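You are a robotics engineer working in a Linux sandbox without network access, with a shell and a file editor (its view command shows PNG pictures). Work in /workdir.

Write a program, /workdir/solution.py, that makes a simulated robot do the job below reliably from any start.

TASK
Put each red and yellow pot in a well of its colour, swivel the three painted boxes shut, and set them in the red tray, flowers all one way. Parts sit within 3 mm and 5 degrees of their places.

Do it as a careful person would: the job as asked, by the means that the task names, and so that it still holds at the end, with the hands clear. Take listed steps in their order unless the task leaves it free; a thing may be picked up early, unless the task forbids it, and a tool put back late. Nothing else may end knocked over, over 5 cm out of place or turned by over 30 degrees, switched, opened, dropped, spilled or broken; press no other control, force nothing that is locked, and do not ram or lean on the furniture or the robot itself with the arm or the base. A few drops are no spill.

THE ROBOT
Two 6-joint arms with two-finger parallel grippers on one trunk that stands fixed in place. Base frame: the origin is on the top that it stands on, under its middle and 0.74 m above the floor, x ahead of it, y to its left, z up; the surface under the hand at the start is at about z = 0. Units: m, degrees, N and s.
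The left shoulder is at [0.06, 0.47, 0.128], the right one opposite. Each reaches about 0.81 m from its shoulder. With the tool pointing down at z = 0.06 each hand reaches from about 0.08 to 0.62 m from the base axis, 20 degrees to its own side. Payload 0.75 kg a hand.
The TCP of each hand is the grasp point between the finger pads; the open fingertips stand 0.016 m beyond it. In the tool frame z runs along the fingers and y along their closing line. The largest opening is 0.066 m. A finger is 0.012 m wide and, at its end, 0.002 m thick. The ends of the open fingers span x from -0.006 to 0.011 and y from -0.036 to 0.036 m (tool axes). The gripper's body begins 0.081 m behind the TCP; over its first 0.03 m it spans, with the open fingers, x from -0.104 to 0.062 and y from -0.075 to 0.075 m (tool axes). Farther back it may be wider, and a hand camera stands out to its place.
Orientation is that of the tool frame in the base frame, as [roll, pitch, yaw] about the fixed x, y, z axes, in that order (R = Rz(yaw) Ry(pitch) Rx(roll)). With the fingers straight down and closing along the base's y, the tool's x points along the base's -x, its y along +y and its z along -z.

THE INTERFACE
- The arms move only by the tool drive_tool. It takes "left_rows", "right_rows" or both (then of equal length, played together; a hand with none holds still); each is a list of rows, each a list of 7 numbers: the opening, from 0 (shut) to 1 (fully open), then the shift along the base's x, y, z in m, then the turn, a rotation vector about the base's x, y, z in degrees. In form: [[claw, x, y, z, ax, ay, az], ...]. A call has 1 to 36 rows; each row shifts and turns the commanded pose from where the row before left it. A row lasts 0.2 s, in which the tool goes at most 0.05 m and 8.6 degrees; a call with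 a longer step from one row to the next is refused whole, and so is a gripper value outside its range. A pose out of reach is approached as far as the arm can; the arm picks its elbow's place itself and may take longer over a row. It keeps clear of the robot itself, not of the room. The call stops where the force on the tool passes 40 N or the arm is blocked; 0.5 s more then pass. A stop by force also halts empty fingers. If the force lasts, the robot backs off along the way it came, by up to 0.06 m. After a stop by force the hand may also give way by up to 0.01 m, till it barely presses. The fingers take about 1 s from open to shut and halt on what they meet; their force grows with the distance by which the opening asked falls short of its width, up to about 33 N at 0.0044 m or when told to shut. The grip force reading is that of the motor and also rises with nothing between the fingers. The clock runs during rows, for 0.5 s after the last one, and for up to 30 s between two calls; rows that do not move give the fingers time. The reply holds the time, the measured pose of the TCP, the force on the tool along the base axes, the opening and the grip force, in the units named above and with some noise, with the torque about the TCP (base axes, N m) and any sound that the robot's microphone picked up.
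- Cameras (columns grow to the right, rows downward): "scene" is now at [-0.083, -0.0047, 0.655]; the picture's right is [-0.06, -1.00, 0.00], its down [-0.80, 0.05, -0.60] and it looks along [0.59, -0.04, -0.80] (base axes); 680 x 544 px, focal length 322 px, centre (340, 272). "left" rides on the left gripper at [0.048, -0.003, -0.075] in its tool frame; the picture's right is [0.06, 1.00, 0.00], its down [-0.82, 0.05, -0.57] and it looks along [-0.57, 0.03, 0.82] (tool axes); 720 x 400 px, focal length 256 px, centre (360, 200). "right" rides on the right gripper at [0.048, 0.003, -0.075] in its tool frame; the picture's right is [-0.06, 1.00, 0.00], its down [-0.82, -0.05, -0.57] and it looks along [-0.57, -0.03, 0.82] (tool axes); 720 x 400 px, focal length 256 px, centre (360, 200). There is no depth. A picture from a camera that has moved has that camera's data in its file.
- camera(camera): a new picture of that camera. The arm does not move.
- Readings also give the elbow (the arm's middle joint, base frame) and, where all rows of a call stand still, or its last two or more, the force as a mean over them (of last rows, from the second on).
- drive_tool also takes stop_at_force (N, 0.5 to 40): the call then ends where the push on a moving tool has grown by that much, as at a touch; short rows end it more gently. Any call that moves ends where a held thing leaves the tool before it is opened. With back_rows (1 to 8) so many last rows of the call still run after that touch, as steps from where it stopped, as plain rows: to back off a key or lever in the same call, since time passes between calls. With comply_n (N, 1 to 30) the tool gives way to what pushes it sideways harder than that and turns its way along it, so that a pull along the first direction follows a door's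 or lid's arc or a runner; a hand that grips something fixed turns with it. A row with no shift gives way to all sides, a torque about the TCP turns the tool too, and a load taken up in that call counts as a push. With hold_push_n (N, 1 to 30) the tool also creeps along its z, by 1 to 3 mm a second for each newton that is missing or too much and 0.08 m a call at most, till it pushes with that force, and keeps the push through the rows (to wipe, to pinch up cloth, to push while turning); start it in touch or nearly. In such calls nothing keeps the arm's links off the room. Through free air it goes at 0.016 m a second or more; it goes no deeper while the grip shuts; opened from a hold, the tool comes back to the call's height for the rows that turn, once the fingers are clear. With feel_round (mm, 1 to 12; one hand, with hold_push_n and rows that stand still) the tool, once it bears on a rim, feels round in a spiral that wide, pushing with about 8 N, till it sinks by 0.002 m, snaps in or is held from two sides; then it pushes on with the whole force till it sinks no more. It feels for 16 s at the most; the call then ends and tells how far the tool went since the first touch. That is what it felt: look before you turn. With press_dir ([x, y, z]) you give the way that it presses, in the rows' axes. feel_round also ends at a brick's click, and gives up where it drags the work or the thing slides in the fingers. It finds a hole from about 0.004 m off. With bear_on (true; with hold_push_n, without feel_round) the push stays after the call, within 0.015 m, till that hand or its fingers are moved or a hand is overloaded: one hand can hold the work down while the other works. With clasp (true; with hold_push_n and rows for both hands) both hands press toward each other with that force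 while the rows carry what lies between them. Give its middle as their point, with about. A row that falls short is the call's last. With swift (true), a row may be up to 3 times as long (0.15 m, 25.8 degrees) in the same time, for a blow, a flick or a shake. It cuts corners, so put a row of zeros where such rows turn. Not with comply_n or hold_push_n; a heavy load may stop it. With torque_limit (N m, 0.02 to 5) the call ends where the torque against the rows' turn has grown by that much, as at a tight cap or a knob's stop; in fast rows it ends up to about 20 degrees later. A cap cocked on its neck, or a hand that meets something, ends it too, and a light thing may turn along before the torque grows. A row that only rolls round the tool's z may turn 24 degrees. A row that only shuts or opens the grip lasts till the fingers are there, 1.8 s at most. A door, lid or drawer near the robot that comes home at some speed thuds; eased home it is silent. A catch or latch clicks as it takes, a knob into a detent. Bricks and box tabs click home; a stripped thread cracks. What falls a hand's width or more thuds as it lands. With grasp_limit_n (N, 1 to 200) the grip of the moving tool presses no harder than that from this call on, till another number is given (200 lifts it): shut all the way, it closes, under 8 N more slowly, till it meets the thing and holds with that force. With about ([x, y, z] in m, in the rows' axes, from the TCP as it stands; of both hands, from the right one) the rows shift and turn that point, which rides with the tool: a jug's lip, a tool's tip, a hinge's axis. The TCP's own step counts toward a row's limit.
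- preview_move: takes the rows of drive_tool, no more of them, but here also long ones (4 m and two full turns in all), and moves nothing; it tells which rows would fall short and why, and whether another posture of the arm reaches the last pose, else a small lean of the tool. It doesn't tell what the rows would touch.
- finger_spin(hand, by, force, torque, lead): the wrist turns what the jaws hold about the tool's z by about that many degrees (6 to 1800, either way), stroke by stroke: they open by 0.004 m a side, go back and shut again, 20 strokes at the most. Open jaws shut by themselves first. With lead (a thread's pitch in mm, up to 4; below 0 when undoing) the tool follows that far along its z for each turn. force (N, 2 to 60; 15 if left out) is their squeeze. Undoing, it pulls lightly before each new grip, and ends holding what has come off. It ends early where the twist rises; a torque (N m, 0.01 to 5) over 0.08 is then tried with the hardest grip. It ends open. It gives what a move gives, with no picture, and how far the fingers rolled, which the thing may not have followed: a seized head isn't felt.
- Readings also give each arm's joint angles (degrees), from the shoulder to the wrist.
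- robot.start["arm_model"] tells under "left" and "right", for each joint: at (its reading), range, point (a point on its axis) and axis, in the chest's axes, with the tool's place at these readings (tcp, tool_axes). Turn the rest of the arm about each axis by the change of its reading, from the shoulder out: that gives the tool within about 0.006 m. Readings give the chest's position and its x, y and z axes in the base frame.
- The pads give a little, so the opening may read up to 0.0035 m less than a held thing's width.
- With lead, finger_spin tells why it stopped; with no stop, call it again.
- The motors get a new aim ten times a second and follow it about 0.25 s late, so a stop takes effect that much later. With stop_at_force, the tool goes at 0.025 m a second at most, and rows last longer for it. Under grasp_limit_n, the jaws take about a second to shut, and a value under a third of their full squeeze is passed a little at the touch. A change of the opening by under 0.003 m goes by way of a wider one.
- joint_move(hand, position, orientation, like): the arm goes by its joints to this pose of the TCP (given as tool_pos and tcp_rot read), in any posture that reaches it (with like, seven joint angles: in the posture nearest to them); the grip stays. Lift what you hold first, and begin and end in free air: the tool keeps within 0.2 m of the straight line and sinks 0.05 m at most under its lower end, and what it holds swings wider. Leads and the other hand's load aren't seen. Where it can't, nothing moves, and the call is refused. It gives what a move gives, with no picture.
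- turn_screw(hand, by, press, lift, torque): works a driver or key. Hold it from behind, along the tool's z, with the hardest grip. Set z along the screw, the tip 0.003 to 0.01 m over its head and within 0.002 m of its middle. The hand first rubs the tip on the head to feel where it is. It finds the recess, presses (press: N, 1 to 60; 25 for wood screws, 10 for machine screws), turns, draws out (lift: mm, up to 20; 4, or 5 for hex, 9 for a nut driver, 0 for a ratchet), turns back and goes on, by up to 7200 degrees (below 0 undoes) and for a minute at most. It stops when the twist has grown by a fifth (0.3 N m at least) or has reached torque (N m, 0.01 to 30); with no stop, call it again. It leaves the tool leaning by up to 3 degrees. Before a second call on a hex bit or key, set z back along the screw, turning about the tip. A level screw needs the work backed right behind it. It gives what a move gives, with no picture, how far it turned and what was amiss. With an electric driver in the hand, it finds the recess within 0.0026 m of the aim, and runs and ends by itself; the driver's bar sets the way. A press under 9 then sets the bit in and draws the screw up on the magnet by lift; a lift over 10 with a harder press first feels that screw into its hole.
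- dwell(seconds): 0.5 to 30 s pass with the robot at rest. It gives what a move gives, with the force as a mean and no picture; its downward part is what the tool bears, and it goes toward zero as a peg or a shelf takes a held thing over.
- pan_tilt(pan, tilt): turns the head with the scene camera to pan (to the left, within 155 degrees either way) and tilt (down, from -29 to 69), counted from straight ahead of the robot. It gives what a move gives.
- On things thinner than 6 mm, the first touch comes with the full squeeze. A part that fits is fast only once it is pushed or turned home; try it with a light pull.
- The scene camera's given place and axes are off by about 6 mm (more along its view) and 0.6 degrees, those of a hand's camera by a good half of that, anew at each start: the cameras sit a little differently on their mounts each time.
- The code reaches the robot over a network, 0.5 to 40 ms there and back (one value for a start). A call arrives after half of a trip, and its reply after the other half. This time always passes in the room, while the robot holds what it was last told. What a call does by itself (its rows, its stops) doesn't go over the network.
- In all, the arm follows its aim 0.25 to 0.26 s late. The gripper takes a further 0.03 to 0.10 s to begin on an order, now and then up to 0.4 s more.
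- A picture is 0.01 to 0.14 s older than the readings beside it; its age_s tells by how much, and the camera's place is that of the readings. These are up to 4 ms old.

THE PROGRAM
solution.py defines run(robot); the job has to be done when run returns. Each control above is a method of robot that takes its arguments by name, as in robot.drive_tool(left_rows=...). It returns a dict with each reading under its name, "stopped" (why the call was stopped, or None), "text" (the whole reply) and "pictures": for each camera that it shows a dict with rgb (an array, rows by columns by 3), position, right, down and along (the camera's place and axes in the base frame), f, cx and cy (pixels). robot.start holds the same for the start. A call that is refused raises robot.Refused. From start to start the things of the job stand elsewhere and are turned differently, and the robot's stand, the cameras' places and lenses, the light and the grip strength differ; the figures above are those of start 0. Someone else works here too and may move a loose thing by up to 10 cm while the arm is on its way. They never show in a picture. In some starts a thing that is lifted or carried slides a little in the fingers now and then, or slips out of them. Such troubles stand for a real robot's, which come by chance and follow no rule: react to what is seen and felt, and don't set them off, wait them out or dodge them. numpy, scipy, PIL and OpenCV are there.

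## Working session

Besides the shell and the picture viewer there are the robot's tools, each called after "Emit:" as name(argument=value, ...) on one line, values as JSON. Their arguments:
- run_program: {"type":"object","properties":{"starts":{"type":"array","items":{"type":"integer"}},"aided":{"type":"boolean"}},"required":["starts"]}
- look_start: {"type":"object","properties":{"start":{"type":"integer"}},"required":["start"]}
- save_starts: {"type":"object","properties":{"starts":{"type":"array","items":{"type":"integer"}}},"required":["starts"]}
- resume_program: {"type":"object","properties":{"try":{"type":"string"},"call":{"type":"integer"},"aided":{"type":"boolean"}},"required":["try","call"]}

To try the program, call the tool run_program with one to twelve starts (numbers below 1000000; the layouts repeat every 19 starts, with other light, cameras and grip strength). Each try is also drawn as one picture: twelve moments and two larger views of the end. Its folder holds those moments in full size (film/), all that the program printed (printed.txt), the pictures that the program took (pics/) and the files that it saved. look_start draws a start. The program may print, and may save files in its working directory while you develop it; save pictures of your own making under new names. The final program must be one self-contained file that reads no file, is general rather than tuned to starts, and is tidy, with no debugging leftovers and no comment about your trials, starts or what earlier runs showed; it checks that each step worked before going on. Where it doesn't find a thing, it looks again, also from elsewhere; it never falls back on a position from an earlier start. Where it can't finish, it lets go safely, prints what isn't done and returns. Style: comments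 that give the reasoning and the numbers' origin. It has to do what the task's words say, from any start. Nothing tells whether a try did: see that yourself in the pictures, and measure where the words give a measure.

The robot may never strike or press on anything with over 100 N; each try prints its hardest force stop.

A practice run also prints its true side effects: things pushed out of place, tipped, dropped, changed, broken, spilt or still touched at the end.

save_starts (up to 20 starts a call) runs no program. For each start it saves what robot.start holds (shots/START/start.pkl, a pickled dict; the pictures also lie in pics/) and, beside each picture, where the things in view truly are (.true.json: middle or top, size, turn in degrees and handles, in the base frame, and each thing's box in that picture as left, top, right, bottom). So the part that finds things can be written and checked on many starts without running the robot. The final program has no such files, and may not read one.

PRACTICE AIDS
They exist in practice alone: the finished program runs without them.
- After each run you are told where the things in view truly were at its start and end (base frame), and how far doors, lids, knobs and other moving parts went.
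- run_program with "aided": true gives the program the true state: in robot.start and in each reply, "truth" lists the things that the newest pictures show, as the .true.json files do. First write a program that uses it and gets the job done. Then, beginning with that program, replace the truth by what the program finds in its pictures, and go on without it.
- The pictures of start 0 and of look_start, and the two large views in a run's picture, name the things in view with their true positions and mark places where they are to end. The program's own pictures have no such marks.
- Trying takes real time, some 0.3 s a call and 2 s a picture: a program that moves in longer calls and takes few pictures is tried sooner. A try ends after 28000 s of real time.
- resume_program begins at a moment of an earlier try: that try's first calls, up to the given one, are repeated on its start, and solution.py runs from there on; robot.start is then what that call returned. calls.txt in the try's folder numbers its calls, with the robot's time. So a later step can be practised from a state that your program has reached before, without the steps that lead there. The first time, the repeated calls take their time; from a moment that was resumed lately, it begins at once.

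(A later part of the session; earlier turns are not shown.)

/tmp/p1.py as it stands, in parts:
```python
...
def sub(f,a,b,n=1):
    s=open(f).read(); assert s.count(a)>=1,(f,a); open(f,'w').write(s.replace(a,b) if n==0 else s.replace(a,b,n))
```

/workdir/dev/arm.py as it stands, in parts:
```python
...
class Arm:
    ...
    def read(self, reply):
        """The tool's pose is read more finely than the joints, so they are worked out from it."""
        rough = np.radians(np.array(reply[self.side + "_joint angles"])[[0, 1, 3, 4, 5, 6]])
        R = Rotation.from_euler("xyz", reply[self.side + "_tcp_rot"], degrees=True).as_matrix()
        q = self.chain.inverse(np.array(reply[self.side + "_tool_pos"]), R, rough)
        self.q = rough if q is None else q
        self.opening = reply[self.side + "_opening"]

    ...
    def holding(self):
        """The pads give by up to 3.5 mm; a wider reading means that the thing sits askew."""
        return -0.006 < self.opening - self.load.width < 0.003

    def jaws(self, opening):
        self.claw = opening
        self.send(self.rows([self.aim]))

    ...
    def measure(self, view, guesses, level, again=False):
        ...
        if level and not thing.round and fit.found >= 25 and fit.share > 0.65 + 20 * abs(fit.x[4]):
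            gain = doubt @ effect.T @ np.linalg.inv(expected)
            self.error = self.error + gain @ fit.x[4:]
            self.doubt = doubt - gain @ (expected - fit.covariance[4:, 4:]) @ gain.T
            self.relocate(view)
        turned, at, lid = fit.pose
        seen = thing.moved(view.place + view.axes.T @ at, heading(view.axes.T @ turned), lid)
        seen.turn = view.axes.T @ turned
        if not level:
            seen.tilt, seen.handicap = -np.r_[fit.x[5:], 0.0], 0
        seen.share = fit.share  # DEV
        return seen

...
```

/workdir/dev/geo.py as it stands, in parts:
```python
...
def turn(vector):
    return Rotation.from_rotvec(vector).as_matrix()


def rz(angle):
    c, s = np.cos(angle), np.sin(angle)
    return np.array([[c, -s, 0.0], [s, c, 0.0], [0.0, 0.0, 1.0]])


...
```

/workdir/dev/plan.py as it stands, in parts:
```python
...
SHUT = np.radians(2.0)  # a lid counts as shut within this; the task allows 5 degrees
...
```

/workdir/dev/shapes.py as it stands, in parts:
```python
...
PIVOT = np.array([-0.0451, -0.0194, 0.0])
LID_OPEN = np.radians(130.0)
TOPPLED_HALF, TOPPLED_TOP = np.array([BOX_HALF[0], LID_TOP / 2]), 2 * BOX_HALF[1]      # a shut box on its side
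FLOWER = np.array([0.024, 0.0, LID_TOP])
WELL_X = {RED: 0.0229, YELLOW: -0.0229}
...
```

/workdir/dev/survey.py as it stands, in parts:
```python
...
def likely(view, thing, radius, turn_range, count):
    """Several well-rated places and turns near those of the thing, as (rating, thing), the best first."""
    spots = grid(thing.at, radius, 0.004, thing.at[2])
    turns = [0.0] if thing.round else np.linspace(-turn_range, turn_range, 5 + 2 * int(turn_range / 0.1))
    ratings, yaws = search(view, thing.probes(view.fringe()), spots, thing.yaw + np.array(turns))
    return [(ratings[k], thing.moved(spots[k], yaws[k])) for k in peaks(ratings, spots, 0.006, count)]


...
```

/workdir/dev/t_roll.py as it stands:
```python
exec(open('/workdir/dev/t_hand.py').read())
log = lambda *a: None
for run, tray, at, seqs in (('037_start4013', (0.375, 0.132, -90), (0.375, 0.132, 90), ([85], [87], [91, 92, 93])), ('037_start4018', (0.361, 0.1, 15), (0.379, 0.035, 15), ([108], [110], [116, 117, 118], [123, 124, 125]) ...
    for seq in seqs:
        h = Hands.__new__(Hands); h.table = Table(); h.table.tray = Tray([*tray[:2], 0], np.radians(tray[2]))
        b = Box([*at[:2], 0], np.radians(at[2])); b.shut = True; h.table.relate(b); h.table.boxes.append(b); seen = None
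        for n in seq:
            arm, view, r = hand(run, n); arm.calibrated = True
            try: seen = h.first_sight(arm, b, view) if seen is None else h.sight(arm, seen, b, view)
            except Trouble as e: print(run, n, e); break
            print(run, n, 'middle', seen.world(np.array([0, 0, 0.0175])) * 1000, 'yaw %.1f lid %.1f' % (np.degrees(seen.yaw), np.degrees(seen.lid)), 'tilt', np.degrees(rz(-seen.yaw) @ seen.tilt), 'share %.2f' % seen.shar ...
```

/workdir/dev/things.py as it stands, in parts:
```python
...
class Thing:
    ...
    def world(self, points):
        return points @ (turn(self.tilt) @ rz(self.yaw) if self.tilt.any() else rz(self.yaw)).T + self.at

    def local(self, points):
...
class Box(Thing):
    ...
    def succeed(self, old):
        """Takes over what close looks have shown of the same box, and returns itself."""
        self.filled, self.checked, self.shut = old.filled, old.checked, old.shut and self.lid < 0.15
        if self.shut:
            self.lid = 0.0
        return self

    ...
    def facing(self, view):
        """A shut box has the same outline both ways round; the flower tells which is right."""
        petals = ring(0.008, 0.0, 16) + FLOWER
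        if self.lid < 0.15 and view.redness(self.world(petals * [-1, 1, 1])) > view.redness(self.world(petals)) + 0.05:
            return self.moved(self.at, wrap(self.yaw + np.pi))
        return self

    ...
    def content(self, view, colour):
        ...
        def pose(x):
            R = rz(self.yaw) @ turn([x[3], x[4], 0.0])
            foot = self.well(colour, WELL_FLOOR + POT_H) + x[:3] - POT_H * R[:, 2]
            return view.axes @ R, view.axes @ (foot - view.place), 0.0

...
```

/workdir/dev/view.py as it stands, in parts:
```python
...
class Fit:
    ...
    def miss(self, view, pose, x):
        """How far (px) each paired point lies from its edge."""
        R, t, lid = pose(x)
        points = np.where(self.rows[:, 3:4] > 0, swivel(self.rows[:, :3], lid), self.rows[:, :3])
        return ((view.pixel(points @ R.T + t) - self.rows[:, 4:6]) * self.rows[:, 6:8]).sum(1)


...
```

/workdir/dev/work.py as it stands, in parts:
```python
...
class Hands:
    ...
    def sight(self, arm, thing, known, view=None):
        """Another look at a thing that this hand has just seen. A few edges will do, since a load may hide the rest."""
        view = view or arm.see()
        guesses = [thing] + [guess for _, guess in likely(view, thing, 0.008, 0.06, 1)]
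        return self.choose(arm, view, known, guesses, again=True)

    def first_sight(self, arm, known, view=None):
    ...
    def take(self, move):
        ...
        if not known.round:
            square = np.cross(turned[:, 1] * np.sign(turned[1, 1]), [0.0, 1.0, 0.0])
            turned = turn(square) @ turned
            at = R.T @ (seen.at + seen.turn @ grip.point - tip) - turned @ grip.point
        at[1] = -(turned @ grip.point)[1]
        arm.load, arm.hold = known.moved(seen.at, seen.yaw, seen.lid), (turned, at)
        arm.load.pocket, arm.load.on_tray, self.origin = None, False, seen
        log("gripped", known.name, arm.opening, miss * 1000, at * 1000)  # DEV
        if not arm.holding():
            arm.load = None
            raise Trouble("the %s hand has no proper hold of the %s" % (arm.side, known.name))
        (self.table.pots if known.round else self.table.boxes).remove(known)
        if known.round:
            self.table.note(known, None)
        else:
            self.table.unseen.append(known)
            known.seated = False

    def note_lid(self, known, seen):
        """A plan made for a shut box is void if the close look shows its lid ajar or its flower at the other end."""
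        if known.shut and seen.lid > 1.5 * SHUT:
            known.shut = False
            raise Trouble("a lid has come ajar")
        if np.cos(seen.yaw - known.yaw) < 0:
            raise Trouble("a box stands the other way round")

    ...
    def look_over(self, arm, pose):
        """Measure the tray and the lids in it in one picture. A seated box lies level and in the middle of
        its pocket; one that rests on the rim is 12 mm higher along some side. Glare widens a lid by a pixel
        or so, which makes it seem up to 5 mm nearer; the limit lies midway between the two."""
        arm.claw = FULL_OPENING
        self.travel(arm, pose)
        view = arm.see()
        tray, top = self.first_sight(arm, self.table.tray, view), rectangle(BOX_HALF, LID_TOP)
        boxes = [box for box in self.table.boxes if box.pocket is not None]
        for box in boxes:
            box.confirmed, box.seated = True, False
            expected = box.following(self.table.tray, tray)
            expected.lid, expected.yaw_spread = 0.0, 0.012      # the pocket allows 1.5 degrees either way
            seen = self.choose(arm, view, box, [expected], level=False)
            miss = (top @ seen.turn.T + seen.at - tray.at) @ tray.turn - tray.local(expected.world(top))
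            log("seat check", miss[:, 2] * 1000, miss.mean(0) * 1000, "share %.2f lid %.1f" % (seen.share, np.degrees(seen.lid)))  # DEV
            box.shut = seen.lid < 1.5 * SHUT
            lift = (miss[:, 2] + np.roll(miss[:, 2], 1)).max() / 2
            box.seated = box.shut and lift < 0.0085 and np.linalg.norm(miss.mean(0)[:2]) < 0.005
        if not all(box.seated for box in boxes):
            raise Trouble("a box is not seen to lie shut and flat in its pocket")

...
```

```bash
cd /workdir/dev; python3 - <<'EOF'
exec(open('/tmp/p1.py').read())
sub('arm.py', '''        if not level:
            seen.tilt, seen.handicap = -np.r_[fit.x[5:], 0.0], 0
''', '''        if not level:
            seen.tilt = -np.r_[fit.x[5:], 0.0]
''')
sub('shapes.py', '''LID_OPEN = np.radians(130.0)
''', '''LID_OPEN = np.radians(130.0)
AJAR = 0.15         # below this angle a lid stays within the open jaws, and looks shut from afar
''')
sub('things.py', "old.shut and self.lid < 0.15", "old.shut and self.lid < AJAR")
sub('things.py', "if self.lid < 0.15 and view.redness", "if self.lid < AJAR and view.redness")
sub('work.py', '''        guesses = [thing] + [guess for _, guess in likely(view, thing, 0.008, 0.06, 1)]
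''', '''        guesses = [thing] + [guess for _, guess in likely(view, thing, 0.008, 0.06, 1)]
        guesses[-1].tilt = thing.tilt
''')
sub('work.py', '''        if not arm.holding():
            arm.load = None
            raise''', '''        if not arm.holding():
            arm.load = None
            arm.jaws(grip.opening)
            raise''')
sub('work.py', '''        """A plan made for a shut box is void if the close look shows its lid ajar or its flower at the other end."""
        if known.shut and seen.lid > 1.5 * SHUT:
''', '''        """A plan made for a shut box is void if the close look shows its lid ajar or its flower at the other end.
        Of a box that may lean on the tray's rim, the lid's angle is known too roughly to be strict."""
        if known.shut and seen.lid > (AJAR if known.on_tray else 1.5 * SHUT):
''')
sub('work.py', '''        its pocket; one that rests on the rim is 12 mm higher along some side. Glare widens a lid by a pixel
        or so, which makes it seem up to 5 mm nearer; the limit lies midway between the two."""
''', '''        its pocket; one that rests on the rim is 12 mm higher along some side, and rolled by 15 degrees if that is
        a long one. Glare widens a lid by a pixel or so, which makes it seem up to 6 mm nearer. The limits lie midway."""
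''')
sub('work.py', '''            box.shut = seen.lid < 1.5 * SHUT
            lift = (miss[:, 2] + np.roll(miss[:, 2], 1)).max() / 2
            box.seated = box.shut and lift < 0.0085 and np.linalg.norm(miss.mean(0)[:2]) < 0.005
''', '''            lift, roll = (miss[:, 2] + np.roll(miss[:, 2], 1)).max() / 2, seen.tilt @ seen.turn[:, 0]
            flat = lift < 0.009 and abs(roll) < np.radians(7.0) and np.linalg.norm(miss.mean(0)[:2]) < 0.005
            box.shut = seen.lid < (1.5 * SHUT if flat else AJAR)
            box.seated = flat and box.shut
''')
sub('things.py', '''        return points @ (turn(self.tilt) @ rz(self.yaw) if self.tilt.any() else rz(self.yaw)).T + self.at
''', '''        R = rz(self.yaw)
        return points @ (turn(self.tilt) @ R if self.tilt.any() else R).T + self.at
''')
EOF
./build.sh; python3 t_roll.py; awk 'length>120 && !/# DEV/ {print FILENAME": "FNR": "length}' geo.py kin.py lab.py shapes.py view.py hand.py things.py survey.py arm.py table.py plan.py work.py job.py; cp /tmp/d/093.jpg ../v/a.png 2>/dev/null; python3 -c "
import cv2,numpy as np
cv2.imwrite('/workdir/v/a.png',np.hstack([cv2.imread('/tmp/d/092.jpg'),cv2.imread('/tmp/d/093.jpg')]))"
```

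```text
2565 ../solution.py
037_start4013 85 middle [370.3 131.7  27.2] yaw 87.8 lid -0.5 tilt [-16.6  -1.    0. ] share 0.98
037_start4013 87 middle [370.1 132.   27.6] yaw 88.3 lid -0.4 tilt [-16.4  -0.    0. ] share 0.99
037_start4013 91 middle [371.2 131.7  31.5] yaw 88.5 lid -1.6 tilt [-13.2  -1.4   0. ] share 0.91
037_start4013 92 middle [371.2 129.7  26.6] yaw 90.8 lid -2.4 tilt [-16.7   1.3   0. ] share 0.94
037_start4013 93 the box is not where it was
037_start4018 108 middle [379.6  30.7  29.2] yaw 18.6 lid 1.6 tilt [14.3 -0.1  0. ] share 0.94
037_start4018 110 middle [379.2  30.2  28.2] yaw 18.6 lid 2.9 tilt [14.5 -2.2  0. ] share 0.92
037_start4018 116 middle [378.5  30.2  33.5] yaw 18.0 lid 1.8 tilt [14.2 -4.7  0. ] share 0.71
037_start4018 117 middle [379.1  33.4  30.6] yaw 19.5 lid 1.5 tilt [15.  -3.7  0. ] share 0.59
037_start4018 118 middle [380.7  34.1  31.1] yaw 19.1 lid 1.1 tilt [14.  -2.9  0. ] share 0.68
037_start4018 123 middle [379.8  30.1  28.2] yaw 16.4 lid 2.1 tilt [15.7 -0.5  0. ] share 0.96
037_start4018 124 middle [378.9  32.1  29.1] yaw 14.8 lid 3.6 tilt [15.7  0.1  0. ] share 0.91
037_start4018 125 middle [381.2  32.5  28.1] yaw 14.1 lid 2.7 tilt [16. -0.  0.] share 0.90
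work.py: 447: 121
```

View /workdir/v/a.png

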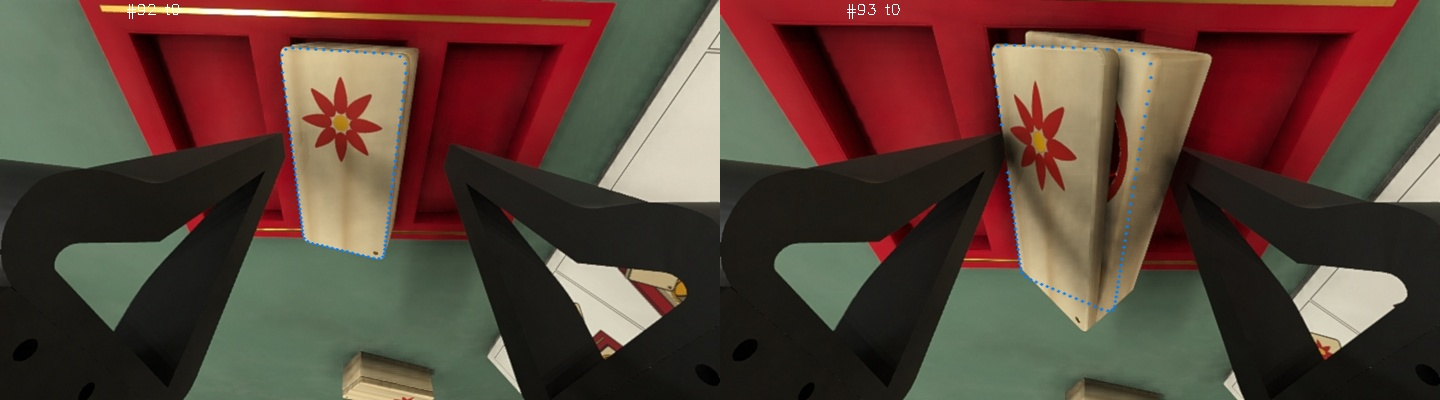

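```bash
cd /workdir; ls; ls dev dev_bak34; cat dev/build.sh; wc -l dev/*.py | tail -40; cat /tmp/p1.py
```

```text
__pycache__
dev
dev_bak14
dev_bak20
dev_bak21
dev_bak23
dev_bak24
dev_bak27
dev_bak32
dev_bak34
pics
runs
shots
solution.py
start0
v
dev:
arm.py
build.sh
c.py
col.py
crop.py
debug.py
exp_base.py
exp_flip.py
exp_nut.py
exp_topple.py
exp_wedge.py
fric.py
geo.py
hand.py
head.py
job.py
kin.py
l.sh
lab.py
labshow.py
lib.py
m.py
plan.py
s.sh
shapes.py
survey.py
t_all.py
t_all2.py
t_aslant.py
t_cal.py
t_cal0.py
t_cls.py
t_dims.py
t_droop.py
t_fit.py
t_glare.py
t_hand.py
t_lab.py
t_m2.py
t_mount.py
t_moved.py
t_moves.py
t_over.py
t_plan.py
t_pot.py
t_roll.py
t_seat.py
t_seats.py
t_show.py
t_state.py
t_stuck.py
t_sur.py
t_sys.py
t_sys2.py
t_well.py
t_well2.py
t_well3.py
t_well4.py
t_x.py
t_y.py
table.py
things.py
tips.py
top.py
verify.py
verify_final.py
view.py
work.py

dev_bak34:
arm.py
build.sh
c.py
col.py
crop.py
debug.py
exp_base.py
exp_flip.py
exp_nut.py
exp_topple.py
exp_wedge.py
final.py
fric.py
geo.py
hand.py
head.py
job.py
kin.py
l.sh
lab.py
labshow.py
lib.py
m.py
plan.py
s.sh
shapes.py
survey.py
t_all.py
t_all2.py
t_aslant.py
t_cal.py
t_cal0.py
t_cls.py
t_dims.py
t_droop.py
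t_fit.py
t_glare.py
t_hand.py
t_lab.py
t_m2.py
t_mount.py
t_moved.py
t_moves.py
t_plan.py
t_pot.py
t_seat.py
t_seats.py
t_show.py
t_state.py
t_stuck.py
t_sur.py
t_sys.py
t_sys2.py
t_well.py
t_well2.py
t_well3.py
t_well4.py
t_x.py
t_y.py
table.py
things.py
tips.py
top.py
verify.py
view.py
work.py
#!/bin/bash
cd /workdir/dev
P="geo kin lab shapes view hand things survey arm table plan work job"
if [ "$1" = final ]; then ( cat top.py; for p in $P; do echo; echo; cat $p.py; done ) | grep -v '# DEV$' > ../solution.py
else ( cat top.py head.py debug.py; for p in $P; do echo; echo; cat $p.py; done ) > ../solution.py; fi
python3 -m py_compile ../solution.py; wc -l ../solution.py
    26 dev/t_cal.py
     5 dev/t_cal0.py
    13 dev/t_cls.py
    50 dev/t_dims.py
    18 dev/t_droop.py
    67 dev/t_fit.py
    25 dev/t_glare.py
    18 dev/t_hand.py
    10 dev/t_lab.py
     6 dev/t_m2.py
    13 dev/t_mount.py
    34 dev/t_moved.py
    12 dev/t_moves.py
    30 dev/t_over.py
    39 dev/t_plan.py
    21 dev/t_pot.py
    11 dev/t_roll.py
    25 dev/t_seat.py
    12 dev/t_seats.py
    12 dev/t_show.py
    17 dev/t_state.py
     9 dev/t_stuck.py
    30 dev/t_sur.py
    31 dev/t_sys.py
     5 dev/t_sys2.py
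    22 dev/t_well.py
    15 dev/t_well2.py
    19 dev/t_well3.py
    28 dev/t_well4.py
    12 dev/t_x.py
    17 dev/t_y.py
   188 dev/table.py
   213 dev/things.py
    46 dev/tips.py
    19 dev/top.py
    15 dev/verify.py
    25 dev/verify_final.py
   301 dev/view.py
   482 dev/work.py
  3549 total
import re
def sub(f,a,b,n=1):
    s=open(f).read(); assert s.count(a)>=1,(f,a); open(f,'w').write(s.replace(a,b) if n==0 else s.replace(a,b,n))
```

```bash
cd /workdir; for f in top geo kin lab shapes view hand things survey arm table plan work job; do diff dev_bak34/$f.py dev/$f.py > /tmp/d_$f.txt; if [ -s /tmp/d_$f.txt ]; then echo "=== $f"; cat /tmp/d_$f.txt; fi; done
```

```text
=== shapes
8a9
> AJAR = 0.15         # below this angle a lid stays within the open jaws, and looks shut from afar
=== things
10a11
>         self.tilt = np.zeros(3)     # a rotation vector; only a close look at a box on the tray gives it a value
13c14,15
<         return points @ rz(self.yaw).T + self.at
---
>         R = rz(self.yaw)
>         return points @ (turn(self.tilt) @ R if self.tilt.any() else R).T + self.at
60c62
<         self.filled, self.checked, self.shut = old.filled, old.checked, old.shut and self.lid < 0.15
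---
>         self.filled, self.checked, self.shut = old.filled, old.checked, old.shut and self.lid < AJAR
87c89
<         if self.lid < 0.15 and view.redness(self.world(petals * [-1, 1, 1])) > view.redness(self.world(petals)) + 0.05:
---
>         if self.lid < AJAR and view.redness(self.world(petals * [-1, 1, 1])) > view.redness(self.world(petals)) + 0.05:
89a92,99
> 
>     def rolled(self):
>         """The two ways in which it can lie under the same lid with one long side on the tray's rim."""
>         ways = []
>         for roll in np.array([-1, 1]) * (TRAY_TOP - POCKET_FLOOR) / self.width:
>             ways.append(self.moved(self.world(np.array([0.0, LID_TOP * roll, (TRAY_TOP - POCKET_FLOOR) / 2]))))
>             ways[-1].tilt, ways[-1].handicap = roll * rz(self.yaw)[:, 0], 6
>         return ways
=== arm
279,281c279,282
<         def pose(x, z):
<             """x holds the thing's x, y, yaw and lid, then the errors of the hand's height and tilts."""
<             correction = turn([x[5], x[6], 0.0])
---
>         def pose(x, thing):
>             """x holds the thing's x, y, yaw and lid, then the errors of the hand's height and tilts.
>             If the thing may lean, these stand for its own height and tilts, the other way round."""
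>             correction, pivot = turn([x[5], x[6], 0.0]), tip if level else thing.at
283,284c284,285
<             place = tip + x[4] * UP + correction @ (view.place - tip)
<             return axes @ rz(x[2]), axes @ (np.r_[x[:2], z] - place), x[3]
---
>             place = pivot + x[4] * UP + correction @ (view.place - pivot)
>             return axes @ rz(x[2]), axes @ (np.r_[x[:2], thing.at[2]] - place), x[3]
289,290c290,291
<             guess = np.r_[thing.at[:2], thing.yaw, thing.lid, 0.0, 0.0, 0.0]
<             fit = Fit(view, thing.edges, functools.partial(pose, z=thing.at[2]), guess, spread, (12, 8, 5, 3, 2))
---
>             guess = np.r_[thing.at[:2], thing.yaw, thing.lid, 0.0, -thing.tilt[:2]]
>             fit = Fit(view, thing.edges, functools.partial(pose, thing=thing), guess, spread, (12, 8, 5, 3, 2))
309c310
<         dev_fit(thing.name + "-Q" * getattr(thing, "quarters", 0) + "-L" * (doubt is not self.doubt), view, thing.edges, functools.partial(pose, z=thing.at[2]), fit, np.r_[fit.x * [1000, 1000, 57.3, 57.3, 1000, 57.3, 57.3], np.sqrt(np.diag(fit.covariance))[:3] * [1000, 1000, 57.3]])  # DEV
---
>         dev_fit(thing.name + "-Q" * getattr(thing, "quarters", 0) + "-L" * (doubt is not self.doubt), view, thing.edges, functools.partial(pose, thing=thing), fit, np.r_[fit.x * [1000, 1000, 57.3, 57.3, 1000, 57.3, 57.3], np.sqrt(np.diag(fit.covariance))[:3] * [1000, 1000, 57.3]])  # DEV
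322a324,325
>         if not level:
>             seen.tilt = -np.r_[fit.x[5:], 0.0]
=== table
58c58
<         """Other ways in which a pot may lie at its place. The lamp's nut and beads could pass for toppled pots,
---
>         """Other ways in which a thing may lie at its place. The lamp's nut and beads could pass for toppled pots,
59a60,61
>         if thing.on_tray and not thing.toppled:
>             return thing.rolled()
153,154c155,156
<             if self.missing(blob.colour) > 0:
<                 hidden[cell_of(blob.at)], size[cell_of(blob.at)] = True, 1.0 + blob.rating
---
>             if self.missing(blob.colour) > 0:       # one that outrates the lamp's nut and beads comes first
>                 hidden[cell_of(blob.at)], size[cell_of(blob.at)] = True, blob.rating + (8 if blob.rating > 0.88 else 1)
=== work
88a89
>         guesses[-1].tilt = thing.tilt
150a152
>             arm.jaws(grip.opening)
160,161c162,164
<         """A plan made for a shut box is void if the close look shows its lid ajar or its flower at the other end."""
<         if known.shut and seen.lid > 1.5 * SHUT:
---
>         """A plan made for a shut box is void if the close look shows its lid ajar or its flower at the other end.
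>         Of a box that may lean on the tray's rim, the lid's angle is known too roughly to be strict."""
>         if known.shut and seen.lid > (AJAR if known.on_tray else 1.5 * SHUT):
443,444c446,447
<         its pocket; one that rests on the rim is 12 mm higher along some side. Glare widens a lid by a pixel
<         or so, which makes it seem up to 5 mm nearer; the limit lies midway between the two."""
---
>         its pocket; one that rests on the rim is 12 mm higher along some side, and rolled by 15 degrees if that is
>         a long one. Glare widens a lid by a pixel or so, which makes it seem up to 6 mm nearer. The limits lie midway."""
457,459c460,463
<             box.shut = seen.lid < 1.5 * SHUT
<             lift = (miss[:, 2] + np.roll(miss[:, 2], 1)).max() / 2
<             box.seated = box.shut and lift < 0.0085 and np.linalg.norm(miss.mean(0)[:2]) < 0.005
---
>             lift, roll = (miss[:, 2] + np.roll(miss[:, 2], 1)).max() / 2, seen.tilt @ seen.turn[:, 0]
>             flat = lift < 0.009 and abs(roll) < np.radians(7.0) and np.linalg.norm(miss.mean(0)[:2]) < 0.005
>             box.shut = seen.lid < (1.5 * SHUT if flat else AJAR)
>             box.seated = flat and box.shut
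```

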